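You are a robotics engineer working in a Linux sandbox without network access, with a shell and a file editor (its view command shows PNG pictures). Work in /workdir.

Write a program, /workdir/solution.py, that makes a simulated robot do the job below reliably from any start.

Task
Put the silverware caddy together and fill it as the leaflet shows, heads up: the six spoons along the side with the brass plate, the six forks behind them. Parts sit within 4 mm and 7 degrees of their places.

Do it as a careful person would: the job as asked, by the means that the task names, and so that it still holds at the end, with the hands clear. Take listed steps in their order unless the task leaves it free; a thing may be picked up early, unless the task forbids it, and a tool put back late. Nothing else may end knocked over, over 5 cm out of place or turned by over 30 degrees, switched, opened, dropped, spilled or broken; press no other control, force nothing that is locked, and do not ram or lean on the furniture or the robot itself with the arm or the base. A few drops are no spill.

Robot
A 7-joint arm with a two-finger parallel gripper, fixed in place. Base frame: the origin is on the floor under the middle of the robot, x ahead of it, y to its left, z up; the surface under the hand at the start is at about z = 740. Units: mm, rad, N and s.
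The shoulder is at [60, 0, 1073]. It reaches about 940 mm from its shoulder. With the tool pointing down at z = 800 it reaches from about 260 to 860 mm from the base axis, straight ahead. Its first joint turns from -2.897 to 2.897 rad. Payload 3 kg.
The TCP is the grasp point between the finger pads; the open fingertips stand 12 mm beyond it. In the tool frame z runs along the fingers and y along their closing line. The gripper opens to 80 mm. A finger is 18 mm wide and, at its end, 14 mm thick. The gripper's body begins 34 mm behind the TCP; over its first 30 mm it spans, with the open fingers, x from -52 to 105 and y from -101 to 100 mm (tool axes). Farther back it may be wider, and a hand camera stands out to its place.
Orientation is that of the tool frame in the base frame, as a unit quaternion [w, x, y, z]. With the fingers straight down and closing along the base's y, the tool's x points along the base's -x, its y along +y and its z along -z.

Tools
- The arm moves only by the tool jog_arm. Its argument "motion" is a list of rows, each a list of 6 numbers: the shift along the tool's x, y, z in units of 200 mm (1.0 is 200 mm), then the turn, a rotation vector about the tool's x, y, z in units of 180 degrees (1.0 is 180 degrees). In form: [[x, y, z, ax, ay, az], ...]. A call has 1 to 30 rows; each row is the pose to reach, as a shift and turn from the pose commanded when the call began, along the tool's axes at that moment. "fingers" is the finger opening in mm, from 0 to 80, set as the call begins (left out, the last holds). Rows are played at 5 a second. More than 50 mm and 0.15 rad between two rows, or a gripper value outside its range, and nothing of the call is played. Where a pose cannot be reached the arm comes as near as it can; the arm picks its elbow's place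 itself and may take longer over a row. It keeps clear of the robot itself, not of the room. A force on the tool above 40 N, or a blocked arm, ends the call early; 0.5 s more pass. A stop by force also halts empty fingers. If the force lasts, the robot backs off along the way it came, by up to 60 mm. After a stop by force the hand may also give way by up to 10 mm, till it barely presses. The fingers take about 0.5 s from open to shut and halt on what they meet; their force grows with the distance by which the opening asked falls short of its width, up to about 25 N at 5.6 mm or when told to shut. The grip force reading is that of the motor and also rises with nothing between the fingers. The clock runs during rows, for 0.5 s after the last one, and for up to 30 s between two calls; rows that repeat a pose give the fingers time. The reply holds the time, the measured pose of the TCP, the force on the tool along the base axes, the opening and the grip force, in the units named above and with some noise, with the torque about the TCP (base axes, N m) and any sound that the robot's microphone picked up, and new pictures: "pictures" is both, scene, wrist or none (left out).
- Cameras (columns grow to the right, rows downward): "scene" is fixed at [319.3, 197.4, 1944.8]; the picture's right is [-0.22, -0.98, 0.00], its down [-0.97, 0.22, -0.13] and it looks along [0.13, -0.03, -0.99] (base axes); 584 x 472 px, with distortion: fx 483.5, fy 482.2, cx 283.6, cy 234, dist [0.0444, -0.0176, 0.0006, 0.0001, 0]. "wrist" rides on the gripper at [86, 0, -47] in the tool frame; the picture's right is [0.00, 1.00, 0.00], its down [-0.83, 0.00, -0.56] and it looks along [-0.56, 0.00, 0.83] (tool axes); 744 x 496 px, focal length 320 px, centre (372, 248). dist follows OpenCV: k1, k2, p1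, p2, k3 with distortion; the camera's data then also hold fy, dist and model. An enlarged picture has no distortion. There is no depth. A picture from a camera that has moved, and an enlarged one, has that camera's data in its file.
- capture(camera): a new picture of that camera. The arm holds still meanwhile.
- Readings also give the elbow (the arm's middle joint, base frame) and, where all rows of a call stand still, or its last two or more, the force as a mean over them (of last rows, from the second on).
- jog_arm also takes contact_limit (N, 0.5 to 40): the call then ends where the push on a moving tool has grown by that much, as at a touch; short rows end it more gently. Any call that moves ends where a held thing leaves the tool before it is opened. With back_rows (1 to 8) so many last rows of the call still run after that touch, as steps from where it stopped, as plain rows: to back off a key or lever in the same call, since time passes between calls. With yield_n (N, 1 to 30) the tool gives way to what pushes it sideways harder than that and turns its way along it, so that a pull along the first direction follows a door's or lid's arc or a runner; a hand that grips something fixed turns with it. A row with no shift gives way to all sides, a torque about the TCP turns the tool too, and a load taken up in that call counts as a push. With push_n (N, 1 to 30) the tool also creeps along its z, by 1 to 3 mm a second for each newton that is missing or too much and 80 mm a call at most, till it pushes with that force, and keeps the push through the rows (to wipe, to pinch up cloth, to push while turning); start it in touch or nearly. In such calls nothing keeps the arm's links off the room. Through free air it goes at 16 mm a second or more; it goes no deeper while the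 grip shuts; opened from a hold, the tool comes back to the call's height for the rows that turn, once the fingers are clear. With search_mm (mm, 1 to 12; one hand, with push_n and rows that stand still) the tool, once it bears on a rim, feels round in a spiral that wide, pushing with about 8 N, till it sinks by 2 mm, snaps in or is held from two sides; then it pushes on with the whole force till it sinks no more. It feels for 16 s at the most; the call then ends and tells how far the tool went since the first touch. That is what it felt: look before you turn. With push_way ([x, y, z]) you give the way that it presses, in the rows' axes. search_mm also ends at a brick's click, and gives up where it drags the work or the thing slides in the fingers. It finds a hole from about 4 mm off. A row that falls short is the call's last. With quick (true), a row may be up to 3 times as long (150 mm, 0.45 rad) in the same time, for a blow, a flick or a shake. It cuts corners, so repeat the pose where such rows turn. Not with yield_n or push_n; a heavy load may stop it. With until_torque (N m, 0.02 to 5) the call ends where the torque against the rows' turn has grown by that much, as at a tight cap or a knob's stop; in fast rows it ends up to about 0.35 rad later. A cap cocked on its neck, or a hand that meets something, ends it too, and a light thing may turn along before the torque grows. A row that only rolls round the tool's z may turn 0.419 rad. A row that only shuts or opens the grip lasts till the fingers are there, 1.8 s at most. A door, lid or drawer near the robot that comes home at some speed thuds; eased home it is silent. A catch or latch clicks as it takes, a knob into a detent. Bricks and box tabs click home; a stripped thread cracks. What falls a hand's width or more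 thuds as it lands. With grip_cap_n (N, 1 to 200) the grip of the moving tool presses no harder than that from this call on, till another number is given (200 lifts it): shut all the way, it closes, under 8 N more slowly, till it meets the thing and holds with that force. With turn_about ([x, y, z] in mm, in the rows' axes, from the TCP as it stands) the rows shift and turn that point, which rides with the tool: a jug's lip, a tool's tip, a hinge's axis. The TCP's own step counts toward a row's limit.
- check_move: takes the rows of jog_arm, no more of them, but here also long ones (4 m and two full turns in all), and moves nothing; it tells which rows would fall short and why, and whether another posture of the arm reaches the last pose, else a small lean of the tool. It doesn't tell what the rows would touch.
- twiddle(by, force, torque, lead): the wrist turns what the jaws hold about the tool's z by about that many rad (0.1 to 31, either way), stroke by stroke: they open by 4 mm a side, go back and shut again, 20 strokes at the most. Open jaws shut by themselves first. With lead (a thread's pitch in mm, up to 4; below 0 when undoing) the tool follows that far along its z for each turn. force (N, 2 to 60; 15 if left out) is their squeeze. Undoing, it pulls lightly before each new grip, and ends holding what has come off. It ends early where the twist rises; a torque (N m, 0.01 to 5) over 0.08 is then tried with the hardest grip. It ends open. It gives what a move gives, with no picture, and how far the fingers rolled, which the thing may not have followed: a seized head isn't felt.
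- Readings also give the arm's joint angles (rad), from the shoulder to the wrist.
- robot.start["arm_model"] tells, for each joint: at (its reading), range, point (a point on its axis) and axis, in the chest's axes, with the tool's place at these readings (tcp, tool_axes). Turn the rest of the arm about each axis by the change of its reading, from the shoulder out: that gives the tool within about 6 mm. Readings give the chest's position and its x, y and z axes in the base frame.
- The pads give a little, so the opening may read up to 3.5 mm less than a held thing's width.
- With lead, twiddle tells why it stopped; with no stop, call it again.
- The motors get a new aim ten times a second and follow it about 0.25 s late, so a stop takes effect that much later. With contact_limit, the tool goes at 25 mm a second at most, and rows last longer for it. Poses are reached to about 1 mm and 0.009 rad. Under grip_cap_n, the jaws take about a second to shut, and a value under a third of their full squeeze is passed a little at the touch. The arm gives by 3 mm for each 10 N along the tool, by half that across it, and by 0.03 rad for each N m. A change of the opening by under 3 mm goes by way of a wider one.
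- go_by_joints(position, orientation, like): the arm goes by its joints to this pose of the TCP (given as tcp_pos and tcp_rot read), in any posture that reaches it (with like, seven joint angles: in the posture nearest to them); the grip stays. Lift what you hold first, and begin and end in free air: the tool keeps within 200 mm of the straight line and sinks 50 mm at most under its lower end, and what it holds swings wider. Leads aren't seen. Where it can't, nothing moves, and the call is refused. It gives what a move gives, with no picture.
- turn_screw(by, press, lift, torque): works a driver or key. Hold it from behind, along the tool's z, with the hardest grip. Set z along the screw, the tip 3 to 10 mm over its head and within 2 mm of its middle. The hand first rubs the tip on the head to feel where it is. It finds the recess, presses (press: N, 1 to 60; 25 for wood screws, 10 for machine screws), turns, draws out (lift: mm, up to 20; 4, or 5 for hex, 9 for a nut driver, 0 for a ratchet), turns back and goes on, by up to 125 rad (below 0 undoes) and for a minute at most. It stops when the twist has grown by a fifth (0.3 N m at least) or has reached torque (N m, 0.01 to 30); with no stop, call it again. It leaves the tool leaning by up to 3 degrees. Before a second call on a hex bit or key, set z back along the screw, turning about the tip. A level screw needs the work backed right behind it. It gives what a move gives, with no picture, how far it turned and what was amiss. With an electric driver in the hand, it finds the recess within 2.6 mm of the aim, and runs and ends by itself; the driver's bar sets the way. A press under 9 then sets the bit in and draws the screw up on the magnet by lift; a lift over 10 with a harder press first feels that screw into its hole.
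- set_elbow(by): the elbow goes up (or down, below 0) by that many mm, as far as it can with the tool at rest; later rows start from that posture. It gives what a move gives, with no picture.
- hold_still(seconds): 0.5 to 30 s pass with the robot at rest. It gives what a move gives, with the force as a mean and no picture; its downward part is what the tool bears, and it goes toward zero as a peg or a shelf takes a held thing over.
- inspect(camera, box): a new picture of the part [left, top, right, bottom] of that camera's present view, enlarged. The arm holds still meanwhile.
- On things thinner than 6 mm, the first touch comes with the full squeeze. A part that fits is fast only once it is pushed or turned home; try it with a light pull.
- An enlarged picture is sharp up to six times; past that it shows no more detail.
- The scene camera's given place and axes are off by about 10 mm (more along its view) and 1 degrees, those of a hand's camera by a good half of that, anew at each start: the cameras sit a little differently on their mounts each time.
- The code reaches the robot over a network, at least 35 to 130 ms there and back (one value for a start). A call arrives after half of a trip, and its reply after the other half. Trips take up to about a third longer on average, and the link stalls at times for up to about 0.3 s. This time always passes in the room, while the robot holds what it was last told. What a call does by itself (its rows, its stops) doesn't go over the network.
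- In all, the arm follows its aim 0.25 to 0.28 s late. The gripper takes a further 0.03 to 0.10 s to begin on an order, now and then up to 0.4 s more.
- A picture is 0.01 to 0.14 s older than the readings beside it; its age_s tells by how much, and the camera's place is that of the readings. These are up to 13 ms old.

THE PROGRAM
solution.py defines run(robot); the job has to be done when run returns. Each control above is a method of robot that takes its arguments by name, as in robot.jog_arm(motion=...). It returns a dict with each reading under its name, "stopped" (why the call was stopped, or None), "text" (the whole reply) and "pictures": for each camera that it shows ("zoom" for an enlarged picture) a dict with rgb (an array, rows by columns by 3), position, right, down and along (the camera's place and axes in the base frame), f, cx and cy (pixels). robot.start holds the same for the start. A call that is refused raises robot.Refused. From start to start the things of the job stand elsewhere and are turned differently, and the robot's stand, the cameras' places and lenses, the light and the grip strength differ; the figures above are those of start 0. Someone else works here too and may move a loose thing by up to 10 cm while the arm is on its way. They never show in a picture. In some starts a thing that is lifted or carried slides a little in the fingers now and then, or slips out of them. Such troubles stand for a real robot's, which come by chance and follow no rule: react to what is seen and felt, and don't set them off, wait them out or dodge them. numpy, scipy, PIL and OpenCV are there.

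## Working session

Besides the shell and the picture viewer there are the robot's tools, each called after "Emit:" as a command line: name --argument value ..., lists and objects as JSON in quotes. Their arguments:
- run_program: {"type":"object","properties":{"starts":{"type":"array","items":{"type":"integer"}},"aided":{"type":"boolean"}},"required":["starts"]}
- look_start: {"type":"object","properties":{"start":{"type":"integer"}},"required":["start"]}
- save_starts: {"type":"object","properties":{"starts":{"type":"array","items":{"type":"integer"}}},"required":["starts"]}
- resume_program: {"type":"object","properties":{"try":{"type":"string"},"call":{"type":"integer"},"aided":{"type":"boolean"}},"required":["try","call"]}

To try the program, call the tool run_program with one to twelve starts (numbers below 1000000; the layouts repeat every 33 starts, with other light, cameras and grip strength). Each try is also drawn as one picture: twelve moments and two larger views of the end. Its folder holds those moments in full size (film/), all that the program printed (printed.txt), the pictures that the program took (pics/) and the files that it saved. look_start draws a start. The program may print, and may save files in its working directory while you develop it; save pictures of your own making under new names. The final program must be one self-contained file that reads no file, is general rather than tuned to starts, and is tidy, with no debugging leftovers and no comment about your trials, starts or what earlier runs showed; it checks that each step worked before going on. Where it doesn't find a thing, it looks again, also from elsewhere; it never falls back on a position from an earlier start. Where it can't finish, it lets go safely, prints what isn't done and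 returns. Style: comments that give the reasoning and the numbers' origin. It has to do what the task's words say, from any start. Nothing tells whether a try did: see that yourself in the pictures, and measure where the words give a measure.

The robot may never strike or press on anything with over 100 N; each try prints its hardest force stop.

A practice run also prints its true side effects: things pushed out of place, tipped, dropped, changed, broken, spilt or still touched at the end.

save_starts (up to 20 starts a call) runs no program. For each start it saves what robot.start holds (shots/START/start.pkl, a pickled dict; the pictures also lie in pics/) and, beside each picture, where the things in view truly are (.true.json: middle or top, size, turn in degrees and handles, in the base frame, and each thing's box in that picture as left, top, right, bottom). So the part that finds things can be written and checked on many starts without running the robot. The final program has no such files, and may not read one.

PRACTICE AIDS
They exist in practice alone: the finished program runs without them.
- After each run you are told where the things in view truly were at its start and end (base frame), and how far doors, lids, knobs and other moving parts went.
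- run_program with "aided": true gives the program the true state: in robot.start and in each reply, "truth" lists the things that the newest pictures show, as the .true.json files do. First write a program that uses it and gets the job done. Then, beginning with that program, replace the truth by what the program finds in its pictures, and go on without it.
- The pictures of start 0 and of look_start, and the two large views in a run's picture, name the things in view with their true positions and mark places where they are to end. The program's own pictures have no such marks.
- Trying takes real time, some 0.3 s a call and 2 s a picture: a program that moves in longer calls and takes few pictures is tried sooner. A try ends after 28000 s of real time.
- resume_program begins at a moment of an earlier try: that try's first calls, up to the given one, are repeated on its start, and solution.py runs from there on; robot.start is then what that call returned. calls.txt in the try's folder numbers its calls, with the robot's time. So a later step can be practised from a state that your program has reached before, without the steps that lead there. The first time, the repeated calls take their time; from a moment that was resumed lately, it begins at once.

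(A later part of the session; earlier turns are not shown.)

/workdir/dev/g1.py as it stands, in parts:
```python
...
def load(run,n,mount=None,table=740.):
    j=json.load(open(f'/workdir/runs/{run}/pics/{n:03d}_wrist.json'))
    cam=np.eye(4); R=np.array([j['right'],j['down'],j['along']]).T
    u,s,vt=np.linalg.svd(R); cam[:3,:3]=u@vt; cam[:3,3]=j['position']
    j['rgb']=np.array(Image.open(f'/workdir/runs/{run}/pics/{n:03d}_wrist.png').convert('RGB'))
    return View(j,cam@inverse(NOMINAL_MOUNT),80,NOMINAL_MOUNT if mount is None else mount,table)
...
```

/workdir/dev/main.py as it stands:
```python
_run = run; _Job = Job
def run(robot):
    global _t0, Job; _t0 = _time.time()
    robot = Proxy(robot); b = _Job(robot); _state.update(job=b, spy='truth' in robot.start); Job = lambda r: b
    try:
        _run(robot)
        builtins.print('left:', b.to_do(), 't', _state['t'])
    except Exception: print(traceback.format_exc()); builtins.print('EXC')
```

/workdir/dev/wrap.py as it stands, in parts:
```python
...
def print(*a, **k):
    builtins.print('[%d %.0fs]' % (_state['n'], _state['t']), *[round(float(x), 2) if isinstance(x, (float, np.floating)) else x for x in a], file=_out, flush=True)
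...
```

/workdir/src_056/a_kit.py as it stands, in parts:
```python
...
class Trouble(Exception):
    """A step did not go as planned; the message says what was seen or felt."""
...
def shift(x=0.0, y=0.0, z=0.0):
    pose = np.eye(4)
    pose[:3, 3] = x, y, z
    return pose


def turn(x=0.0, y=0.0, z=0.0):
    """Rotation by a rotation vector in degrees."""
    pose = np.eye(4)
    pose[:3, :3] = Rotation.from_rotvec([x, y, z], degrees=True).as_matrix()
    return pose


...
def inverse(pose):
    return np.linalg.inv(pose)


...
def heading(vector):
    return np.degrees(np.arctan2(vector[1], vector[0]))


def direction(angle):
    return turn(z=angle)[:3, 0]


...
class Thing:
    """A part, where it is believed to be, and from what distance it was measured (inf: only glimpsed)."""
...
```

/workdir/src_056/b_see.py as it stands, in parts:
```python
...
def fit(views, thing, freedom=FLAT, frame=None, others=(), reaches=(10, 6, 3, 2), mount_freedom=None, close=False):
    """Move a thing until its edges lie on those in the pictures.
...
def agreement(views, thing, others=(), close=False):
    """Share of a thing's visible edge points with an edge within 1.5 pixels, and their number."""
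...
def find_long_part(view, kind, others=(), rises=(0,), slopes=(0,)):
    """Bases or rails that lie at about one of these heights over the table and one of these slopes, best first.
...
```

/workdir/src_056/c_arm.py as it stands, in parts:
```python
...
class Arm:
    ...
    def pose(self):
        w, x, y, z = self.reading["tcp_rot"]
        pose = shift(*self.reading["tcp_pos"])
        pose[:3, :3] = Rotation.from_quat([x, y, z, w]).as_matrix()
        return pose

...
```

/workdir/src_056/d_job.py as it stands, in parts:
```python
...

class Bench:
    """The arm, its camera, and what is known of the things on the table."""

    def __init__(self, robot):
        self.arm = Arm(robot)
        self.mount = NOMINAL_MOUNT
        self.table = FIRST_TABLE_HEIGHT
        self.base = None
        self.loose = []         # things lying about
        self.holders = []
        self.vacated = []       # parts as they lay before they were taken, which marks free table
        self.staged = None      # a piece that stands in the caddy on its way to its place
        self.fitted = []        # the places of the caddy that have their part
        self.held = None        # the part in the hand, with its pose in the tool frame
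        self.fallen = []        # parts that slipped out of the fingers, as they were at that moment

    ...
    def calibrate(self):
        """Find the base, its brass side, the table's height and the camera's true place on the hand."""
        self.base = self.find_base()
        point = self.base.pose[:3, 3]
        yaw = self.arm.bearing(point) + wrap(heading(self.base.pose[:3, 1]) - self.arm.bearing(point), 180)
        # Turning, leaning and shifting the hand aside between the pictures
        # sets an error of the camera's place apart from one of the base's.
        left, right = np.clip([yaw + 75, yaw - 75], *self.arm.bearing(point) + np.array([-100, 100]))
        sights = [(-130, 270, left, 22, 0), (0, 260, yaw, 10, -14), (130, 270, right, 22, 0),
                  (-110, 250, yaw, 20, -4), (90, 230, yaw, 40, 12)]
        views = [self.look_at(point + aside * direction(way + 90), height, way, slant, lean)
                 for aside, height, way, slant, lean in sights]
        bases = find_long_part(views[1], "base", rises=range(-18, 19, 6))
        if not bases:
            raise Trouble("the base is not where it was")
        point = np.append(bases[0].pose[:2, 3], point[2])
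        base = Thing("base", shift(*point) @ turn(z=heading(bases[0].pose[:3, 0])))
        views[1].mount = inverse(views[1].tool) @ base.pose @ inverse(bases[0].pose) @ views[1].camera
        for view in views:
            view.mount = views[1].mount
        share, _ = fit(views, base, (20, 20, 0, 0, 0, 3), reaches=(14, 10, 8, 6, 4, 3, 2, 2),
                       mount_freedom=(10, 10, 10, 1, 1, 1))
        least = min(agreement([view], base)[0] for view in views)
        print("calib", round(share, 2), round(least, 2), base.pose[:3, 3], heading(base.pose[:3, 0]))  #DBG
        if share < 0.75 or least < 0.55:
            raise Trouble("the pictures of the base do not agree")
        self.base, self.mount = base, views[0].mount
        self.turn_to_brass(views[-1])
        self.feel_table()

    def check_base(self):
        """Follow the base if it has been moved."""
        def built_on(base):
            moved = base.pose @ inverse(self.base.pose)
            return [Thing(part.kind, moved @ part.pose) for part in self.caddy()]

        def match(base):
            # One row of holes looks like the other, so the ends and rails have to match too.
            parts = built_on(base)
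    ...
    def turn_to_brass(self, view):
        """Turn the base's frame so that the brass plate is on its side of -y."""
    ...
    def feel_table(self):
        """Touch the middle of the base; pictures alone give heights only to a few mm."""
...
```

```bash
cd /workdir && sed -n 331,570p src/f_job.py
```

```text
        """Lay a piece down on a place that has been cleared, where the hand can take it up properly.

        The hand reaches farther when it leans outward and takes the handle
        near its end. If the piece lies across that way, the hand comes askew,
        and the fingers turn the piece as they shut. Toward the camera it can
        lean by 20 degrees before that nears the table, away from it by 40.
        """
        def merit(option):
            along, yaw, lean, skew = option
            pose = askew(piece.pose @ handle_grip(along, yaw, lean), skew)
            room = self.room([pose, raised(pose, 40)], 24 + 0.65 * abs(skew), piece, slack=3.0)
            ease = 2 * min(room, 2.5) + min(self.arm.slack(pose), 12) / 4
            doubt = abs(lean) / 30 + abs(skew) / 25 + 2 * self.tried.count((yaw, lean))
            return -np.inf if room < 0 else ease + along / 60 - doubt

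        spots = self.spots(piece)
        options = itertools.product((80, 50, 20, 10), (0, 180), (0, 10, 20, -15, -30, -40), (0, -20, 20, -40, 40))
        for (along, yaw, lean, skew), spot in itertools.product(ranked(options, merit), spots):
            goal = spot.pose @ handle_grip(along, yaw, lean)
            if self.room([goal, raised(goal, 40)], 24, piece) > 2:
                break
        else:
            raise Trouble(f"the {piece.kind} cannot be brought within reach")
        self.tried.append((yaw, lean))
        print("bring near", piece.middle, "to", spot.middle, along, yaw, lean, skew)  #DBG
        self.grasp(piece, handle_grip(along, yaw, lean), 24 + 0.65 * abs(skew), 2 * HANDLE_RADIUS, skew)
        self.arm.move(raised(self.arm.aim, 25), stride=10.0)
        return self.find_again(self.set_down(spot.pose))

    def stand_up(self, place):
        """Take a lying piece by its handle and stand it in the hole that serves for this."""
        kind = place[0]
        piece = self.fetch(place, lambda thing: self.lifting_grip(thing) is None)
        grip = self.lifting_grip(piece)
        if grip is None:
            piece = self.bring_near(piece)
            grip = self.lifting_grip(piece)
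        if grip is None:
            raise Trouble(f"there is no room for the hand at the {kind}")
        # The fingers stop so high over the socket's floor as to be 5 mm clear
        # of tree or rail. By then the handle's end is well inside the socket.
        if self.behind_forks(kind):
            seat, width, stop = over_the_end(self.holes[kind]), NECK_WIDTH, 124
        else:
            seat, width, stop = self.staging(seat_of(self.holes[kind]), grip)[1], 2 * HANDLE_RADIUS, 93
        print("stand", kind, piece.middle, grip[:3, 3], heading(seat[:3, 0]))  #DBG
        self.arm.raise_elbow()
        self.grasp(piece, grip, 24, width)
        self.vacated.append(piece)
        self.arm.move(raised(self.arm.aim, 25), stride=10.0)
        self.insert(seat, SOCKET_TO_RAIL, lambda: max(stop - carry(inverse(self.held.pose), [0, 0, 6])[2], 1),
                    -70 * (self.base.pose @ seat)[:3, 1])
        self.staged = kind, seat
        self.release(40)

    def examine_staged(self):
        """See how the piece that was stood up stands; it may have turned in its hole, or have lain face down."""
        piece = self.caddy()[-1]
        point = carry(piece.pose, [0, 0, 130])
        for sides in ((-40, 40), (20, -60), (-20, 60)):
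            views = [self.look_at(point, 150.0, self.arm.bearing(point) + turned, 38, 12) for turned in sides]
            if {shows_handle(view, piece.pose, self.caddy()) for view in views} - {None} == {False}:
                self.staged = None
                raise Trouble(f"the {piece.kind} does not stand in its hole")
            if seen := identify(views, piece, self.caddy()[:-1]):
                break
        else:
            # It is taken to stand as it was let go; the fingers will feel it if it does not.
            print("unclear", piece.kind)  #DBG
            return piece
        self.staged = seen.kind, self.staged[1] @ turn(z=heading(seen.pose[:3, 0]) - heading(piece.pose[:3, 0]))
        print("identify", piece.kind, seen.kind, *seen.scores, heading(self.staged[1][:3, 0]), angle_between(seen.pose[:3, 2], UP))  #DBG
        return seen

    def move_over(self):
        """Take the piece that was stood up by its head, and set it in its place facing the brass."""
        seen = self.examine_staged()
        arm, piece = self.arm, self.caddy()[-1]
        place = next((place for place in self.to_do() if place[0] == piece.kind), None)
        if place is None:
            raise Trouble(f"there is no place left for a {piece.kind}")
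        seat, skew = seat_of(place), 0.0
        if self.behind_forks(piece.kind) and place == self.holes[piece.kind]:
            # The last spoon faces along its row, where its neighbour leaves a finger
            # no room. So the fingers come 38 degrees off the row and turn it as they shut.
            facing = wrap(heading(self.staged[1][:3, 0]), 180)
            skew = np.clip(facing, -52, 52) - facing
            piece.pose = askew(piece.pose, skew)

        def merit(grip):
            swivels = [arm.swivel(pose @ grip) for pose in (piece.pose, self.base.pose @ seat)]
            return -abs(swivels - np.mean(arm.SWIVEL)).max()

        grip = max(head_grips(piece.kind), key=merit)
        # The head of a piece that leans in its hole is up to 12 mm off; the open fingers allow for 3.
        aside = carry(inverse(piece.pose @ grip) @ seen.pose, grip[:3, 3])[:2]
        print("aside", aside)  #DBG
        self.grasp(piece, grip, 34, HEAD_THICKNESS[piece.kind] + 2, aside=aside * (abs(aside) > 3))
        print("pinch", merit(grip), arm.reading["contact_force"], arm.reading["torque"], np.degrees(arm.reading["joint angles"]).round())  #DBG
        self.staged = None
        arm.move(raised(arm.aim, SOCKET_TO_RAIL + 22), stride=8.0)
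        self.lower_into(seat)
        if skew:
            # Pads that come askew may leave it some degrees off, so it is taken once more.
            self.staged = piece.kind, seat
            self.release(45, 14)
            return
        self.fitted.append(place)
        self.release(45, 14)
        self.take_stock([place])
        if place not in self.fitted:
            raise Trouble(f"the {piece.kind} is not to be seen in its place")

    def lower_into(self, seat):
        """Lower a piece that hangs by its head, measuring it midway between two holes on the row's empty side."""
        side = np.sign(self.holes[self.held.kind][1])
        self.insert(seat, SOCKET_TO_RAIL, lambda: 1.0, 22 * side * self.base.pose[:3, 0])

    # ------------------------------------------------------------ the whole

    def to_do(self):
        """The places that lack their part, in the order in which they get it.

        Each row is filled toward the hole where its pieces are stood up, so
        that the hand finds that corner free for as long as it needs it.
        """
        places = [place for place in PLACES if place not in self.fitted]
        if self.holes and all(place[0] in CUTLERY for place in places):
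            places.sort(key=lambda place: (place == self.holes["spoon"], place[0] != "fork",
                                           -abs(place[1] - self.holes[place[0]][1])))
        return places

    def step(self):
        """Do the next thing that the state of the caddy calls for."""
        place = self.to_do()[0]
        if self.base is None:
            self.calibrate()
        elif place[0] == "end":
            if not self.fitted:
                self.draw_near()
            self.fit_end(place)
        elif place[0] == "rail":
            self.fit_rail(place)
        elif not self.holes:
            self.choose_holes()
        elif self.staged:
            self.move_over()
        else:
            self.stand_up(place)

    def empty_hand(self):
        """Put whatever is still held back where it was taken from, and draw the hand back."""
        arm = self.arm
        arm.play([arm.aim] * 2)
        arm.unlock_elbow()
        if self.held and arm.opening < EMPTY:
            self.fallen += self.in_hand()
        if not self.held or arm.opening < EMPTY:
            self.release(40)
        elif self.held.kind in CUTLERY and self.taken.stands:
            seat = inverse(self.base.pose) @ self.taken.pose
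            self.lower_into(seat)
            self.staged = self.held.kind, seat
            self.release(45, 14)
        else:
            arm.move(self.within_reach(raised(arm.aim, 25)), stride=8.0)
            self.set_down(self.taken.pose)

    def recover(self):
        """After any trouble, get back to an empty hand and a true idea of the caddy."""
        known = len(self.fallen)
        self.empty_hand()
        self.rest()
        if self.base:
            self.check_base()
        # A piece that slips may fall into a hole; anything else comes down about under the hand.
        if self.holes and not self.staged:
            self.take_stock([hole for hole in HOLES if hole not in self.fitted])
        if not self.staged:
            for thing in self.fallen[known:]:
                self.find_again(Thing(thing.kind, raised(thing.pose, self.table + 30 - thing.middle[2])))

    def work(self):
        """Take step after step; a step that fails is tried afresh, till eight in a row have failed."""
        failures, troubled = 0, False
        while self.to_do() and failures < 8:
            done = len(self.fitted)
            try:
                if troubled:
                    self.recover()
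                troubled = False
                self.step()
            except self.mishaps as trouble:
                print(f"Trouble: {trouble}.")
                self.debug_trouble()  #DBG
                failures, troubled = failures + 1, True
            if len(self.fitted) > done:
                failures, self.tried = 0, []
                self.debug_fitted()  #DBG

    def leave(self):
        """Let go of anything still held, take a last look at the caddy and draw the hand back."""
        try:
            if self.to_do():
                self.empty_hand()
            if self.holes:
                self.take_stock(HOLES)
            self.rest()
        except self.mishaps as trouble:
            print(f"Trouble: {trouble}.")
            self.let_go_here()

    def let_go_here(self):
        """A part that cannot be put back is lowered till it bears, and only then let go."""
        arm = self.arm
        down = between(arm.aim, self.within_reach(raised(arm.aim, self.table - arm.aim[2, 3])), 4.0)
        if self.held and not arm.play(down, contact_limit=3.0):
            print(f"The {self.held.kind} stays in the hand, since it would fall.")
            return
        arm.play([arm.aim] * 3, fingers=float(min(arm.opening + 12, 80)))
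        arm.play(between(arm.aim, self.within_reach(arm.aim @ shift(z=-80)), 15.0))


def run(robot):
    job = Job(robot)
    job.work()
    job.leave()
    for kind, x, y in job.to_do():
        print(f"Not done: the {kind} at x = {x:.0f}, y = {y:.0f} on the base.")
    if not job.to_do():
        print("The caddy is built and filled.")
```

```bash
cd /workdir && cat src/e_hands.py; grep -n "^def \|^class " src/b_see.py; sed -n '/^def fit/,/^def find_long/p' src/b_see.py | head -120; sed -n '/^def identify/,$p' src/b_see.py
```

```text
# ---------------------------------------------------------------- handling

EMPTY = 1.2     # fingers that read less hold nothing; the thinnest grip, on a fork's head, reads 3


def low_grip(x, yaw, lean=0.0):
    """The tool's pose for a part lying along x on a table at z = 0.

    With their lowest corner 2.5 mm over the table, the fingers still have half their pads on the part.
    """
    angle = np.radians(lean)
    return tool_pose([x, 0, 2.5 + FINGERTIP * np.cos(angle) + 9 * abs(np.sin(angle))], yaw, lean)


class Hands(Bench):
    """Taking, carrying and letting go, the same for every kind of part."""

    def __init__(self, robot):
        super().__init__(robot)
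        self.taken = None       # the held part as it was before it was lifted
        self.gripped = None     # its pose in the tool frame as the fingers shut

    def room(self, poses, opening, but=None, slack=10.0):
        """The hand's least distance from other things at these poses; -inf if one is out of reach."""
        if not all(self.arm.reaches(pose, slack) for pose in poses):
            return -np.inf
        boxes, points = hand_boxes(opening), self.obstacles(but)
        return min(gap(boxes, pose, points) for pose in poses)

    def grasp(self, thing, grip, opening, width, skew=0.0, aside=(0.0, 0.0)):
        """Take a thing of that width; the grip is the tool's pose in the thing's frame once the fingers are shut.

        They may come askew, or go down so far aside along the tool's x and y.
        Along y, their closing line, they come back before they shut.
        """
        arm = self.arm
        goal = askew(thing.pose @ grip, skew)
        over = thing.points[:, 2].max() + FINGERTIP + 6 - goal[2, 3]
        self.travel(raised(goal, over + 20), opening, picture=thing in self.loose)
        if thing in self.loose and not self.still_there(thing):
            # A fresh measure tells whether it was moved or only hard to make out.
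            again = self.find_again(thing)
            if norm(again.middle - thing.middle) > 2.5 or angle_between(again.pose[:3, 0], thing.pose[:3, 0]) % 177 > 3:
                raise Trouble(f"the {thing.kind} has been moved")
            thing = again
            self.travel(raised(goal, over + 20), opening)
        beside = goal @ shift(*aside)
        arm.settle(raised(beside, over), 0.7)
        if arm.touch(beside, stride=3.0):
            if arm.pose[2, 3] > beside[2, 3] + 2:
                raise Trouble(f"the fingers met something on their way round the {thing.kind}")
            # Fingertips that bear on the table jam as they shut.
            arm.move(raised(arm.pose, 1.5))
        if aside[1]:
            arm.move(goal @ shift(aside[0]), stride=4.0)
        read = arm.fingers(0)
        print("grasp", thing.kind, read, carry(inverse(arm.pose), goal[:3, 3]))  #DBG
        # The pads give, so the opening reads up to 3.5 mm too little.
        if not width - 4.5 < read < width + 2.5:
            raise Trouble(f"the fingers shut to {read:.0f} mm, which is not the {thing.kind}'s width")
        # The pads centre the thing and turn it square to them.
        x, _, z = carry(inverse(arm.pose), goal[:3, 3])
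        self.taken, self.gripped = thing, shift(x, 0, z) @ inverse(grip)
        self.held = Thing(thing.kind, self.gripped)
        self.loose = [other for other in self.loose if other is not thing]

    def still_there(self, thing):
        """Whether the picture just taken shows the thing where it was measured."""
        seen = Thing(thing.kind, thing.pose)
        share, _ = fit([self.last_view()], seen, (1.5, 1.5, 0, 0, 0, 0.5), others=self.caddy(),
                       reaches=(6, 4, 3, 2), close=thing.kind in CUTLERY)
        print("last look", thing.kind, share, seen.middle - thing.middle)  #DBG
        return share > (0.75 if thing.stands else 0.6) and norm(seen.middle - thing.middle) < 3

    def release(self, back=30.0, wider=8.0):
        """Open the fingers a little and draw them back."""
        self.held = None
        self.arm.fingers(min(self.arm.opening + wider, 80))
        self.arm.move(self.within_reach(self.arm.aim @ shift(z=-back)), stride=15.0)

    def set_down(self, pose):
        """Carry the held part to this pose on the table and leave it there."""
        self.travel(raised(pose @ inverse(self.held.pose), 30))
        return self.let_down(pose)

    def let_down(self, pose):
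        """Lower the held part to this pose and let go."""
        self.arm.touch(raised(pose @ inverse(self.held.pose), -0.5), stride=3.0)
        self.loose.append(Thing(self.held.kind, pose))
        self.release()
        return self.loose[-1]

    def measure_held(self):
        """Correct, from the picture just taken, where the held part sits in the hand.

        Between the pads it can slide, and swing about their closing line.
        Their give and a head's curve allow a little of the rest.
        """
        view, kind, caddy = self.last_view(), self.held.kind, self.caddy()
        unmoved = Thing(kind, view.tool @ self.gripped)

        def attempt(slide, swing, reaches):
            thing = Thing(kind, shift(z=-slide) @ view.tool @ turn(y=swing) @ self.gripped)
            fit([view], thing, (2, 0.6, 4, 2, 4, 0.5), view.tool, caddy, reaches, close=True)
            # Edges that run along the pads match whatever the slide, so the others get half the say.
            _, rate, offsets, found = measure_edges(view, thing, caddy, 2.5, close=True)
            hits, telling = found & (abs(offsets) < 1.5), 1 - (rate @ view.tool[:3, 1] / norm(rate)) ** 2
            share = (hits.mean() + hits @ telling / telling.sum()) / 2 if len(hits) > 20 else 0.0
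            # Among many tries one may match by chance, so a far one has to match better.
            return share - norm(thing.points - unmoved.points).mean() / 200, thing

        tries = [attempt(0, 0, reaches) for reaches in ((4, 3, 2), (12, 8, 5, 3, 2))]
        # A part in its expected place scores 0.7 to 0.95; below that the search is widened.
        for enough, slides, swings in ((0.72, (-8, -4, 4, 8, 12, 16, 20), [0]),
                                       (0.66, range(0, 31, 6), [-30, -21, -12, -5, 5, 12, 21, 30])):
            if max(share for share, _ in tries) < enough:
                tries += [attempt(slide, swing, (8, 5, 3, 2)) for slide in slides for swing in swings]
        share, thing = max(tries, key=lambda pair: pair[0])
        change = inverse(view.tool) @ thing.pose @ inverse(self.gripped)
        print("held", kind, len(tries), share, change[:3, 3], rotation_vector(change), carry(change, self.gripped[:3, 3]) - self.gripped[:3, 3])  #DBG
        if share < 0.5:
            return
        if kind not in CUTLERY:
            # Flat pads on flat faces leave no other freedom, and the grip
            # itself is better known than this measure's 3 mm or 2 degrees.
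            motion = np.append(change[:3, 3], rotation_vector(change)) * [1, 0, 1, 0, 1, 0]
            change = twist(motion * (abs(motion) > [2.5, 0, 2.5, 0, 1.5, 0]).any())
        self.held.pose = change @ self.gripped

    def base_looks_moved(self):
        """Whether the picture just taken matches the base's edges no better than by chance, which is one in seven."""
        share, count = agreement([self.last_view()], self.base, self.caddy()[1:] + self.in_hand())
        print("base edges", share, count)  #DBG
        return count > 30 and share < 0.15

    def insert(self, seat, depth, short=lambda: -5.0, aside=(0, 0, 0)):
        """Carry the held part over its seat on the base and lower it by the depth of its joint, less so many mm.

        It is measured on the way, so far aside that no hole's rim is taken for its outline.
        """
        def seated():
            return self.base.pose @ seat @ inverse(self.held.pose)

        for _ in range(3):
            self.travel(self.within_reach(shift(*aside) @ raised(seated(), depth + 22)), picture=True)
            self.measure_held()
            if self.base_looks_moved():
                # A rail hides too much; it has to be put back before the base can be found again.
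                if self.held.kind == "rail":
                    raise Trouble("the base has been moved")
                self.check_base()
                self.travel(raised(seated(), depth + 22))
            self.arm.move(raised(seated(), depth + 18), stride=20.0)
            if self.press_home(seated(), depth, short()):
                return
            self.arm.move(raised(self.arm.aim, seated()[2, 3] + depth + 22 - self.arm.aim[2, 3]), stride=10.0)
        raise Trouble(f"the {self.held.kind} does not go into its seat")

    def press_home(self, goal, depth, short):
        """Lower the tool to the goal, feeling for the way in if the part lands on a rim; gives whether it got there."""
        def home():
            # Farther aside than the search goes, the part has slid off the rim's outer edge instead.
            miss = arm.pose[:3, 3] - goal[:3, 3]
            return miss[2] < (max(short + 2.5, 7) if short > 0 else 2.5) and norm(miss[:2]) < 9

        arm = self.arm
        # A tenon has only 0.5 mm of play, and feeling round for it tends to
        # twist the end in the fingers; so it is first tried 1 mm to each side.
        nudges = [(0, 0), (1, 0), (-1, 0), (0, 1), (0, -1)] if self.held.kind == "end" else [(0, 0)]
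        for x, y in nudges:
            aim = shift(*self.base.pose[:3, :3] @ [x, y, 0]) @ goal
            arm.settle(raised(aim, depth + 4), 0.6, self.held.pose[:3, 3])
            # 7 N slides a part down a chamfer and does not yet drag the base.
            arm.touch(raised(aim, short), 7.0, 2.0 if depth < 20 else 3.0)
            print("stop", self.held.kind, short, arm.pose[:3, 3] - goal[:3, 3], arm.reading["torque"])  #DBG
            if home():
                break
        else:
            arm.feel_for_hole()
            print("search", arm.pose[:3, 3] - goal[:3, 3])  #DBG
        if arm.opening < EMPTY:
            raise Trouble(f"the {self.held.kind} slipped out of the fingers")
        return home()
14:class View:
77:def find_edges(view, pixels, normals, colour, reach):
109:def contour(view, solid, pose):
116:def edge_normals(view, points, tangents):
123:def measure_edges(view, thing, others, reach, close=False):
173:def fit(views, thing, freedom=FLAT, frame=None, others=(), reaches=(10, 6, 3, 2), mount_freedom=None, close=False):
209:def agreement(views, thing, others=(), close=False):
219:def find_bars(view, colour, height, length, width, least):
268:def best_fit(views, kind, poses, freedom=FLAT, others=(), reaches=(8, 5, 3, 2), enough=0.85):
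282:def distinct(scored):
291:def set_level(views, thing, heights, others):
301:def find_long_part(view, kind, others=(), rises=(0,), slopes=(0,)):
331:def find_rails_on_edge(view, others):
345:def find_rails(view, others, fallen):
357:def green_map(view, others):
372:def green_covered(view, marks, turns, places):
385:def guess_end(views, others, middle):
416:def find_ends(views, others, middle):
442:def lying_pose(point, angle):
447:def find_cutlery(view, others=()):
466:def steel_edges(view, piece, others):
480:def shows_handle(view, seat, others):
497:def identify(views, piece, others):
def fit(views, thing, freedom=FLAT, frame=None, others=(), reaches=(10, 6, 3, 2), mount_freedom=None, close=False):
    """Move a thing until its edges lie on those in the pictures.

    Gives the share of its visible edges that then match, and their number.
    The thing turns about its middle unless a frame is given. With
    mount_freedom the camera's place on the hand is fitted along with it.
    """
    frame = shift(*thing.middle) if frame is None else frame
    spread = np.concatenate([freedom, np.zeros(6) if mount_freedom is None else mount_freedom]).astype(float)
    free = spread > 0
    moved = np.zeros(12)
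    others = [other for other in others if other is not thing and norm(other.middle - thing.middle) < 400]
    for reach in reaches:
        rows, offsets = [], []
        for view in views:
            points, rate, offset, found = measure_edges(view, thing, others, reach, close)
            parts = []
            for sign, axes in ((1, frame), (-1, view.camera)):
                local, push = carry(inverse(axes), points[found]), sign * rate[found] @ axes[:3, :3]
                parts += [push, np.radians(np.cross(local, push))]
            rows.append(np.hstack(parts)[:, free])
            offsets.append(offset[found])
        rows, offsets = np.vstack(rows), np.concatenate(offsets)
        step = np.zeros(12)
        # Least squares with Cauchy weights that narrow, so that edges of other things drop out.
        for scale in np.geomspace(reach, max(reach / 5, 0.4), 8):
            weight = 1 / (1 + ((offsets - rows @ step[free]) / scale) ** 2)
            normal = rows.T @ (rows * weight[:, None]) + np.diag(spread[free] ** -2)
            step[free] = np.linalg.solve(normal, rows.T @ (offsets * weight) - moved[free] / spread[free] ** 2)
        moved += step
        thing.pose = frame @ twist(step[:6]) @ inverse(frame) @ thing.pose
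        for view in views:
            view.mount = view.mount @ twist(step[6:])
    return agreement(views, thing, others, close)


def agreement(views, thing, others=(), close=False):
    """Share of a thing's visible edge points with an edge within 1.5 pixels, and their number."""
    hits = []
    for view in views:
        _, _, offsets, found = measure_edges(view, thing, others, 2.5, close)
        hits.append(found & (abs(offsets) < 1.5))
    hits = np.concatenate(hits)
    return (hits.mean() if len(hits) else 0.0), len(hits)


def find_bars(view, colour, height, length, width, least):
    """Places and headings of flat bars of a colour, clearest first.

    The picture is laid out on the level of the bars. A bar has to stand out
    from a band on each of its four sides by the given least contrast, which
    keeps shadows, the floor and the table's edge from passing for one.
    """
    cell = width / 7 if width < 50 else 5.0
    count = int(900 / cell)
    origin = view.onto(view.centre - [0, 70], height)
    axis = (np.arange(count) - count / 2) * cell
    grid = origin + np.stack(np.broadcast_arrays(axis[None], axis[:, None], 0), -1)
    pixels = view.project(grid).astype(np.float32)
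    flat = cv2.remap(view.tint(colour), pixels[..., 0], pixels[..., 1], cv2.INTER_LINEAR)
    known = view.shows(grid.reshape(-1, 3)).reshape(count, count).astype(np.float32)
    long, wide, band = round(length / cell) | 1, round(width / cell) | 1, 3

    def mean(values, weights, size):
        share = cv2.blur(weights, size)
        return np.where(share > 0.3, cv2.blur(values, size) / np.maximum(share, 0.3), np.nan)

    def step(bands, extent, way, across):
        inner, outer = (np.roll(bands, way * ((extent + k * band) // 2), across) for k in (-1, 1))
        return inner - outer

    best = np.zeros((count, count), np.float32)
    best_heading = np.zeros_like(best)
    for angle in np.arange(0, 180, min(4, 45 * width / length)):
        matrix = cv2.getRotationMatrix2D((count / 2, count / 2), angle, 1)
        layers = [cv2.warpAffine(image, matrix, (count, count)) for image in (flat * known, known)]
        lengthwise, crosswise = mean(*layers, (long, band)), mean(*layers, (band, wide))
        sides = np.minimum(*(step(lengthwise, wide, way, 0) for way in (-1, 1)))
        # A tip that is out of sight counts for the least contrast.
        tips = sum(np.nan_to_num(step(crosswise, long, way, 1), nan=least) for way in (-1, 1))
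        score = np.nan_to_num((2 * sides + tips) / 4 * (sides > least / 2))
        score = cv2.warpAffine(score, matrix, (count, count), flags=cv2.WARP_INVERSE_MAP | cv2.INTER_LINEAR)
        best_heading[score > best] = angle
        best = np.maximum(best, score)

    bars = []
    while best.max() > least and len(bars) < 14:
        cell_at = np.unravel_index(best.argmax(), best.shape)
        pose = shift(*grid[cell_at]) @ turn(z=best_heading[cell_at])
        bars.append(pose)
        local = abs(carry(inverse(pose), grid))
        best[(local[..., 0] < length) & (local[..., 1] < width * 0.9)] = 0
    return bars


def best_fit(views, kind, poses, freedom=FLAT, others=(), reaches=(8, 5, 3, 2), enough=0.85):
    """Fit a part from each first guess in turn; the best result and its agreement."""
    best, best_share = None, -1.0
    for pose in poses:
        thing = Thing(kind, pose)
        share, count = fit(views, thing, freedom, others=others, reaches=reaches)
        share *= count >= 25
        if share > best_share:
            best, best_share = thing, share
        if share >= enough:
            break
    return best, best_share


def distinct(scored):
    """From pairs of agreement and thing, the things, best first and none twice."""
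    things = []
    for _, thing in sorted(scored, key=lambda pair: -pair[0]):
        if not any(thing.overlaps(other) for other in things):
            things.append(thing)
    return things


def set_level(views, thing, heights, others):
    """A free fit is good to a few mm; a thing within 5 of resting level at one of these heights does so exactly."""
def identify(views, piece, others):
    """A piece that is believed to stand in the caddy so, with its true kind, turn and lean; None if unclear."""
    # It may lean by 5 degrees about the point midway between socket and rail.
    pivot = piece.pose @ shift(z=45)

    def attempt(handle, kind, angle):
        guess = Thing(kind, handle.pose @ turn(z=angle))
        fit(views, guess, (0.3, 0.3, 0, 0.7, 0.7, 5), pivot, others, (4, 3, 2), close=True)
        share, _ = agreement(views, Thing(kind + " head", guess.pose), others, close=True)
        guess.scores = share, angle  #DBG
        # A near tie goes to what was expected.
        return share + 0.1 * (kind == piece.kind and angle == 0), guess

    tries = []
    # The hole's rim can pass for the outline of a leaning handle, so the search may have to start from a lean.
    for lean in [np.zeros(3)] + [3.5 * direction(way) for way in range(0, 360, 60)]:
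        handle = Thing("handle", pivot @ turn(*lean) @ shift(z=-45))
        fit(views, handle, (1.5, 1.5, 0, 2, 2, 0), pivot, others, (6, 4, 3, 2), close=True)
        tries += [attempt(handle, kind, angle) for kind in CUTLERY for angle in range(-180, 180, 20)]
        score, seen = max(tries, key=lambda pair: pair[0])
        # The true head scores 0.5 to 0.9, a wrong one some 0.3.
        if score > 0.5:
            return seen
    return None
```

```bash
cd /workdir && sed -n 95,330p src/a_kit.py
```

```text
# Weights on red, green and blue that make a surface stand out from its
# surroundings. They are used on differences across an edge, so that neither
# the brightness nor the colour cast of a camera matters.
RED = np.array([1.0, -1.0, 0.0])
CRIMSON = np.array([1.0, -1.5, 0.5])    # red paint, but not orange wood
GREEN = np.array([-1.0, 1.0, 0.0])
WOOD = np.array([1.0, 0.0, -1.0])
YELLOW = np.array([0.0, 1.0, -1.0])     # wood, but not red paint
DARK = np.array([-1.0, -1.0, -1.0]) / 3
PINE = np.array([GREEN, DARK / 3])      # either will do: at a glancing angle the green paint is just dark


class Solid:
    """A convex lump of a part: its faces, and points along its edges."""

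    def __init__(self, corners, colour=None, spacing=3.0):
        corners = np.array(corners, float)
        hull = ConvexHull(corners)
        self.colour = colour
        self.corners = corners[hull.vertices]
        self.faces = np.unique(hull.equations.round(4), axis=0)
        rows = []
        for face, neighbours in enumerate(hull.neighbors):
            for k, other in enumerate(neighbours):
                first, second = hull.equations[[face, other], :3]
                if other < face or first @ second > 0.9999:
                    continue
                a, b = corners[np.delete(hull.simplices[face], k)]
                count = int(np.ceil(norm(b - a) / spacing))
                for part in (np.arange(count) + 0.5) / count:
                    rows.append([a + part * (b - a), (b - a) / norm(b - a), first, second])
        self.points, self.tangents, self.first, self.second = np.array(rows).transpose(1, 0, 2)

    def entry(self, eye, points, margin=0.0):
        """Where rays from the eye enter the solid: 1 at their point, inf for a miss."""
        room = margin - (self.faces[:, :3] @ eye + self.faces[:, 3])
        rate = (points - eye) @ self.faces[:, :3].T
        crossing = room / np.where(abs(rate) < 1e-9, 1e-9, rate)
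        enter = np.where(rate < 0, crossing, 0.0).max(1)
        leave = np.where(rate < 0, np.inf, crossing).min(1)
        return np.where(enter < leave, enter, np.inf)


class Shape:
    """A part: convex solids, and the rims of the holes in its top face."""

    def __init__(self, solids, rims=()):
        self.solids = solids
        self.corners = np.vstack([solid.corners for solid in solids])
        self.points = np.vstack([self.corners] + [solid.points for solid in solids])
        self.low, self.high = self.corners.min(0), self.corners.max(0)
        self.middle = (self.low + self.high) / 2
        self.box = Solid(list(itertools.product(*zip(self.low, self.high))), spacing=500)
        self.rims = np.vstack(rims) if rims else np.zeros((0, 2, 3))


def block(xs, ys, zs, colour=None):
    return Solid(list(itertools.product(xs, ys, zs)), colour)


def lathe(profile, colour=None, x=0.0, sides=20):
    """A round solid along z, from pairs of radius and height."""
    ring = [direction(angle) for angle in np.arange(sides) * 360 / sides]
    return Solid([r * way + [x, 0, z] for r, z in profile for way in ring], colour)


def plate(outline, faces, colour=None):
    """A flat solid, from pairs of half width and height, between two values of y."""
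    return Solid([(side * x, y, z) for x, z in outline for side in (-1, 1) for y in faces], colour)


def strip(profile):
    """Sheet steel 1.8 mm thick, from triples of half width, y and height."""
    return Solid([(side * x, y + face, z) for x, y, z in profile for side in (-1, 1) for face in (-0.9, 0.9)])


def round_rim(x, y, z, radius):
    angles = np.arange(20) * 18
    return np.array([[radius * direction(a) + [x, y, z], direction(a + 90)] for a in angles])


def slot_rim(x):
    long = [[[x + side * 6.5, y, 0], [0, 1, 0]] for side in (-1, 1) for y in range(-15, 16, 3)]
    short = [[[x + dx, side * 18.5, 0], [1, 0, 0]] for side in (-1, 1) for dx in (-3, 0, 3)]
    return np.array(long + short, float)


HOLES_X = (-110.0, -66.0, -22.0, 22.0, 66.0, 110.0)   # along the base, 44 apart
ROW_Y = {"spoon": -34.0, "fork": 34.0}                # the brass plate is on the side of -y
SLOT_X = 147.0
BASE_HEIGHT = 26.0
SOCKET_DEPTH = 12.0
TENON = 15.0
SHOULDER_HEIGHT = 52.0      # the rails rest on the ends this far over the base
PEG_TOP = 69.0
RAIL_THICKNESS = 12.0
HOLDER_HEIGHT = 21.0
HANDLE_RADIUS = 7.5
HANDLE_LENGTH = 94.0
CUTLERY = ("fork", "spoon")

# Each part's kind, x and y on the base, in the order of the leaflet.
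PLACES = ([("end", x, 0.0) for x in (-SLOT_X, SLOT_X)] + [("rail", 0.0, ROW_Y[kind]) for kind in CUTLERY]
          + [(kind, x, ROW_Y[kind]) for kind in CUTLERY for x in HOLES_X])
HOLES = PLACES[4:]

# Origin in the middle of the top face.
BASE = Shape([block((-165, 165), (-62, 62), (-BASE_HEIGHT, 0), DARK)],
             [round_rim(x, y, 0, 9.25) for x in HOLES_X for y in ROW_Y.values()]
             + [slot_rim(-SLOT_X), slot_rim(SLOT_X)])

# Origin in the middle of the body's underside, x along its width.
END = Shape([plate([(55.7, 0), (55.7, 12), (48.5, SHOULDER_HEIGHT)], (-6, 6), PINE),
             plate([(17.3, SHOULDER_HEIGHT), (7.7, 73.5)], (-6, 6), PINE),
             plate([(13.8, 73.5), (5, 94.5)], (-6, 6), PINE),
             plate([(9.5, 94.5), (0.2, 119)], (-6, 6), PINE),
             block((-18, 18), (-6, 6), (-TENON, 0))]
            + [lathe([(4, SHOULDER_HEIGHT), (4, PEG_TOP)], x=y, sides=10) for y in ROW_Y.values()])

END_CENTRE = np.array([0, 0, 36.0])     # of its green face


def green_skin():
    """An end's green body in cells: their bare faces' middles from its centre, and normals as long as their areas."""
    def inside(point):
        return any((solid.faces @ np.append(point, 1) < 0).all() for solid in END.solids if solid.colour is PINE)

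    cell = np.array([7.4, 12, 7.4])
    middles = filter(inside, cell * [(x, 0, z + 0.5) for x in range(-8, 9) for z in range(16)])
    faces = [(middle + way * cell / 2 - END_CENTRE, way * cell.prod() / cell)
             for middle in middles for way in np.vstack([np.eye(3), -np.eye(3)]) if not inside(middle + way * cell)]
    return np.swapaxes(faces, 0, 1)


END_SKIN = green_skin()

# The wooden block that an end stands in at first, in the frame of that end.
HOLDER = Shape([block((-40, 40), (-31, 31), (-HOLDER_HEIGHT, 0))])

# Origin in the middle of the underside, x along its length.
RAIL = Shape([block((-160, 160), (-15, 15), (0, RAIL_THICKNESS), WOOD)],
             [round_rim(x, 0, RAIL_THICKNESS, 9.25) for x in HOLES_X]
             + [round_rim(x, 0, RAIL_THICKNESS, 5) for x in (-SLOT_X, SLOT_X)])

# A rail on a table at z = 0, on one of its narrow sides.
ON_EDGE = shift(0, RAIL_THICKNESS / 2, RAIL.high[1]) @ turn(x=90)

# Origin at the handle's end, z toward the head, the hollow side toward -y.
HANDLE = lathe([(4.5, 0), (6.8, 1.2), (7.4, 3.5), (7.4, HANDLE_LENGTH)], RED)
STEM = [HANDLE, lathe([(7.5, HANDLE_LENGTH), (7.5, 101.3), (6.1, 105.1), (3.9, 107.8)]),
        strip([(2.9, -0.6, 108), (2.9, -0.8, 133)])]
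FORK = Shape(STEM + [strip([(4.1, -0.7, 132.5), (9, 0.7, 140.2), (11.7, 1.5, 146), (11.7, 1.7, 154.5)]),
                     strip([(11.7, 1.7, 154.5), (11.4, 0.5, 167)]),
                     strip([(11.4, 0.5, 167), (11.1, -1.9, 178), (10.6, -5, 190)])])
SPOON = Shape(STEM + [Solid([(17.7 * size * x * (1 - 0.07 * z), y, max(156.6 + 28.1 * size * z, 130.2))
                             for size, y in ((1, -2.8), (1, -0.4), (0.7, 2), (0.35, 4.1))
                             for x, z, _ in map(direction, np.arange(7.5, 360, 15))])])

# A piece on a table at z = 0, hollow side up, its head toward x.
LYING = shift(z=HANDLE_RADIUS) @ turn(z=-90) @ turn(x=-90)

SHAPES = {"base": BASE, "end": END, "holder": HOLDER, "rail": RAIL, "fork": FORK, "spoon": SPOON,
          "handle": Shape(STEM[:2]), "fork head": Shape(FORK.solids[2:]), "spoon head": Shape(SPOON.solids[2:])}


def seat_of(place):
    """The pose, in the base's frame, of the part that belongs in a place."""
    kind, x, y = place
    if kind == "end":
        return shift(x, y) @ turn(z=90)
    return shift(x, y, SHOULDER_HEIGHT if kind == "rail" else -SOCKET_DEPTH)


class Thing:
    """A part, where it is believed to be, and from what distance it was measured (inf: only glimpsed)."""

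    def __init__(self, kind, pose):
        self.kind, self.pose, self.distance = kind, pose, np.inf

    @property
    def shape(self):
        return SHAPES[self.kind]

    @property
    def middle(self):
        return carry(self.pose, self.shape.middle)

    @property
    def points(self):
        return carry(self.pose, self.shape.points)

    @property
    def stands(self):
        return self.pose[2, 2] > 0.8

    def overlaps(self, other):
        """Whether the two can only be one and the same thing, seen twice."""
        if self.kind in CUTLERY and other.kind in CUTLERY:
            apart = carry(inverse(self.pose), carry(other.pose, [0, 0, HANDLE_LENGTH / 2]))
            return norm(apart[:2]) < 12 and abs(apart[2] - HANDLE_LENGTH / 2) < 80
        # An end that is only glimpsed may be taken for a lying one; two holders are 62 mm apart at least.
        if self.kind == other.kind == "end" and norm((self.middle - other.middle)[:2]) < 55:
            return True
        apart = abs(carry(inverse(self.pose), other.middle) - self.shape.middle)
        return self.kind == other.kind and apart[0] < 0.7 * self.shape.high[0] * 2 and norm(apart[1:]) < 25


FINGERTIP = 12.0        # beyond the TCP


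def hand_boxes(opening):
    """The hand as boxes in the tool frame, each as its lowest and highest corner.

    Fingertips, body width and camera reach are the robot's data. The fingers
    thicken from 14 to 27 mm toward the body, which is 64 mm deep but for a
    narrow middle; both were read from pictures of the hand.
    """
    boxes = [[(-33, -101, -100), (33, 101, -34)],
             [(-52, -20, -100), (105, 20, -34)],
             [(-75, -75, -200), (75, 75, -100)]]
    inner = opening / 2
    for half, thick, top, tip in ((9, 14, -7, 12), (10, 20, -15, -7), (11, 27, -34, -15)):
        boxes += [[(-half, inner, top), (half, inner + thick, tip)],
                  [(-half, -inner - thick, top), (half, -inner, tip)]]
    return np.array(boxes, float)


def gap(boxes, pose, points):
    """Least distance of the points from boxes that ride on the pose; below 0 inside."""
    local = carry(inverse(pose), points)
    local = local[norm(local) < 330]
    if not len(local):
        return np.inf
    outside = np.maximum(boxes[:, None, 0] - local, local - boxes[:, None, 1])
    return float((norm(np.maximum(outside, 0)) + np.minimum(outside.max(2), 0)).min())
```

```bash
cd /workdir && for f in runs/0[3-5]*/printed.txt; do grep -B3 -A2 "^search" $f | grep -E "^(stop (fork|spoon)|search|Trouble)" | grep -A1 -E "^stop" | sed "s|^|$(basename $(dirname $f)) |"; done | grep -v -- " --$" | cut -c1-150 | head -70; sed -n '/def touch/,/def fingers/p;/def feel_for_hole/,/^    def [a-z_]*(self/p' src/c_arm.py; sed -n '/def feel_for_hole/,+16p' src/c_arm.py
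```

```text
    def touch(self, goal, force=3.0, stride=2.0):
        """Creep toward the goal; gives whether something was met on the way.

        A stop takes effect 0.25 s late and the arm yields 0.3 mm to the
        newton, so 2 mm a row adds some 8 N to the force asked for.
        """
        stopped = self.play(between(self.aim, goal, stride), contact_limit=force)
        if stopped and "left the tool" in stopped:
            raise Trouble("the part slipped out of the fingers")
        return bool(stopped)

    def feel_for_hole(self):
    def feel_for_hole(self):
        """Let the robot press the held part on a rim and feel round until it sinks."""
        """Let the robot press the held part on a rim and feel round until it sinks."""
        self.play([self.aim] * 5, push_n=8.0, search_mm=4.0, push_way=[float(part) for part in -self.aim[2, :3]])
        self.play([self.aim] * 5, push_n=8.0, search_mm=4.0, push_way=[float(part) for part in -self.aim[2, :3]])
        self.aim = self.pose
        self.aim = self.pose


    def settle(self, goal, tolerance=0.5, point=(0, 0, 0)):
    def settle(self, goal, tolerance=0.5, point=(0, 0, 0)):
        """Go to the goal over again until a point that rides on the tool is where the goal has it."""
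        for _ in range(5):
            self.move(goal, stride=8.0)
            miss = carry(goal, point) - carry(self.pose, point)
            if norm(miss[:2]) < tolerance and abs(miss[2]) < 2 * tolerance:
                break

    def fingers(self, opening):
    def feel_for_hole(self):
        """Let the robot press the held part on a rim and feel round until it sinks."""
        self.play([self.aim] * 5, push_n=8.0, search_mm=4.0, push_way=[float(part) for part in -self.aim[2, :3]])
        self.aim = self.pose

    def settle(self, goal, tolerance=0.5, point=(0, 0, 0)):
        """Go to the goal over again until a point that rides on the tool is where the goal has it."""
        for _ in range(5):
            self.move(goal, stride=8.0)
            miss = carry(goal, point) - carry(self.pose, point)
            if norm(miss[:2]) < tolerance and abs(miss[2]) < 2 * tolerance:
                break

    def fingers(self, opening):
        """Open or shut the fingers and wait for them; gives the opening then read."""
        self.follow([self.aim] * 3, fingers=float(opening))
        return self.opening
```

```bash
cd /workdir && python3 - <<'E'
p='src/d_job.py'; s=open(p).read()
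old=s[s.index("        bases = find_long_part(views[1], \"base\", rises=range(-18, 19, 6))"):s.index("    def check_base(self):")]
new='''        self.base = fit_base_and_mount(views, point[2])
        self.mount = views[0].mount
        self.turn_to_brass(views[-1])
        self.feel_table()
        self.calibrated = True

'''
s=s.replace(old,new)
s=s.replace('''        self.base = None
        self.loose = []  ''','''        self.base = None
        self.calibrated = False
        self.loose = []  ''')
s=s.replace('''

class Bench:
''','''

def fit_base_and_mount(views, height):
    """The base, with its top at that height, from pictures of which the second shows it whole; corrects their mount."""
    found, camera = find_long_part(views[1], "base", rises=range(-18, 19, 6)), views[1].camera
    if not found:
        raise Trouble("the base is not where it was")
    seen = found[0].pose
    # The mount's error may put the base 15 mm off, and the fit pulls in from only some 10.
    for error in [np.zeros(3)] + [12 * direction(way) for way in range(0, 360, 60)]:
        base = Thing("base", shift(*error + [*seen[:2, 3], height]) @ turn(z=heading(seen[:3, 0])))
        for view in views:
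            view.mount = inverse(views[1].tool) @ base.pose @ inverse(seen) @ camera
        share, _ = fit(views, base, (20, 20, 0, 0, 0, 3), reaches=(14, 10, 8, 6, 4, 3, 2, 2),
                       mount_freedom=(10, 10, 10, 1, 1, 1))
        least = min(agreement([view], base)[0] for view in views)
        print("calib", error, round(share, 2), round(least, 2), base.pose[:3, 3], heading(base.pose[:3, 0]))  #DBG
        if share >= 0.75 and least >= 0.55:
            return base
    raise Trouble("the pictures of the base do not agree")


class Bench:
''')
open(p,'w').write(s)
p='src/f_job.py'; s=open(p).read()
s=s.replace('''            self.base = None
            # Under that''','''            self.base, self.calibrated = None, False
            # Under that''')
s=s.replace('''        if self.base is None:
            self.calibrate()''','''        if not self.calibrated:
            self.calibrate()''')
s=s.replace('''        if self.base:
            self.check_base()''','''        if self.calibrated:
            self.check_base()''')
open(p,'w').write(s)
E
grep -n "class Trouble" src/*.py
cat > dev/h3.py <<'E'
exec(open('/workdir/dev/g1.py').read().split("if __name__")[0])
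import time
views=[load('056_start571',n) for n in (5,7,8,10,11)]
t=time.process_time(); b=fit_base_and_mount(views,766); print(b.pose[:3,3],time.process_time()-t)
E
python3 dev/h3.py
```

```text
src/a_kit.py:31:class Trouble(Exception):
calib [0. 0. 0.] 0.66 0.27 [467.14 577.48 766.  ] 127.06512314082632
calib [12.  0.  0.] 0.66 0.27 [467.15 577.48 766.  ] 127.06572829469242
calib [ 6.   10.39  0.  ] 0.66 0.27 [467.14 577.48 766.  ] 127.06508793210814
calib [-6.   10.39  0.  ] 0.66 0.27 [467.14 577.48 766.  ] 127.0639011100638
calib [-12.   0.   0.] 0.67 0.14 [452.06 578.18 766.  ] 127.2989085486584
calib [ -6.   -10.39   0.  ] 0.91 0.79 [464.78 563.33 766.  ] 127.23241179584933
[464.78 563.33 766.  ] 3.6091718709999996
```

```bash
cd /workdir && grep -c "^stop \(fork\|spoon\)" runs/*/printed.txt | awk -F: '{s+=$2} END {print s}'; grep -B2 -A2 "^search" runs/*/printed.txt | cut -c1-170 | tail -60; cat runs/056_start574/printed.txt | head; sed -n 290,322p runs/056_start574/calls.txt | cut -c1-220
```

```text
0
Trouble: the fork does not go into its seat.
Trouble: the fork does not stand in its hole.
Trouble: the fingers shut to 0 mm, which is not the fork's width.
Trouble: the fork does not stand in its hole.
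Trouble: the fork is not where it was.
Trouble: the fork is not where it was.
Trouble: the fork is not where it was.
Trouble: the fork is not where it was.
Not done: the fork at x = -110, y = 34 on the base.
Not done: the fork at x = -66, y = 34 on the base.
290 802.3 s jog_arm
291 819.4 s jog_arm
292 821.4 s jog_arm
293 822.4 s jog_arm
294 830.8 s jog_arm
295 835.0 s jog_arm
296 835.9 s jog_arm
297 836.7 s jog_arm
298 837.5 s jog_arm
299 838.3 s jog_arm
300 844.2 s jog_arm
301 845.6 s jog_arm
302 846.8 s jog_arm
303 853.5 s jog_arm
304 855.7 s jog_arm
305 857.4 s go_by_joints
306 860.7 s jog_arm
307 865.6 s jog_arm
308 870.9 s jog_arm
309 875.6 s jog_arm
310 879.0 s jog_arm
311 880.0 s jog_arm
312 881.1 s jog_arm
313 882.3 s jog_arm
314 885.8 s jog_arm
315 886.9 s go_by_joints
316 890.1 s jog_arm
317 894.5 s jog_arm
318 899.8 s jog_arm
319 904.9 s jog_arm
320 906.9 s jog_arm
321 911.9 s jog_arm
322 918.0 s jog_arm
```

```bash
cd /workdir && python3 dev/h2.py; grep -h "^identify" runs/05[0-5]*/printed.txt | awk '{print $NF}' | sort -n | tail -12; grep -h "^aside" runs/055*/printed.txt | head -30; cat dev/build.sh; ls dev
```

```text
(np.float64(0.8845346396081175), 2858)
held fork 9 0.7735385902535136 [1.55 0.03 1.79] [-0.16 -0.38 -0.05] [1.39 0.17 1.22]
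held fork 57 0.6498976861216248 [-0.19  0.03  3.38] [-0.34  6.25  0.22] [ 2.93 -0.13 12.74]
fork (np.float64(0.41353383458646614), 0) 7.795415322252254 [[  6.5    4.7    0.43]
 [ -0.03  -2.19  69.78]
 [ -9.09 -11.73 165.89]]
(np.float64(0.515748031496063), 254) 12.056543918381026 [[  7.73  10.03   8.95]
 [ -0.39  -2.13  77.4 ]
 [-11.64 -18.98 172.26]]
#!/bin/bash
# dev/build.sh [experiment.py]  : dev build;  dev/build.sh final : the clean program
cd /workdir
if [ "$1" = final ]; then cat src/*.py | grep -v '#DBG' > solution.py
else cat src/*.py dev/wrap.py ${1:-dev/main.py} > solution.py; fi
python3 -m py_compile solution.py && wc -l solution.py; rm -rf __pycache__
build.sh
cls.pkl
cues.pkl
drop.py
e1.py
e10.py
e2.py
e3.py
e4.py
e5.py
e6.py
e7.py
e8.py
e9.py
exams.pkl
f1.py
f10.py
f11.py
f12.py
f13.py
f2.py
f3.py
f4.py
f5.py
f6.py
f7.py
f8.py
f9.py
final_measure.py
g1.py
g2.py
g3.py
g4.py
g5.py
g6.py
g7.py
g8.py
g9.py
h0.py
h1.py
h2.py
h3.py
heldsets.pkl
lay.py
leaflets.pkl
lint.py
list.py
m.png
m1.png
m2.py
m3.py
main.py
main2.py
meas.py
mont.py
mounts.pkl
moved.py
off.py
out
p1.py
rep.py
rep.sh
scenes.png
show.py
sim.py
solution_026.py
solution_046.py
solution_054.py
solution_056.py
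src_pinch
sub.py
t1.py
t10.py
t11.py
t12.py
t13.py
t14.py
t15.py
t16.py
t17.py
t18.py
t19.py
t2.py
t20.py
t21.py
t22.py
t23.py
t24.py
t25.py
t26.py
t27.py
t28.py
t29.py
t3.py
t30.py
t31.py
t32.py
t33.py
t34.py
t35.py
t36.py
t37.py
t38.py
t39.py
t4.py
t40.py
t41.py
t42.py
t43.py
t44.py
t5.py
t6.py
t7.py
t8.py
t9.py
wrap.py
x1.py
x10.py
x11.py
x12.py
x2.py
x3.py
x4.py
x5.py
x6.py
x7.py
x8.py
x9.py
xlib.py
```

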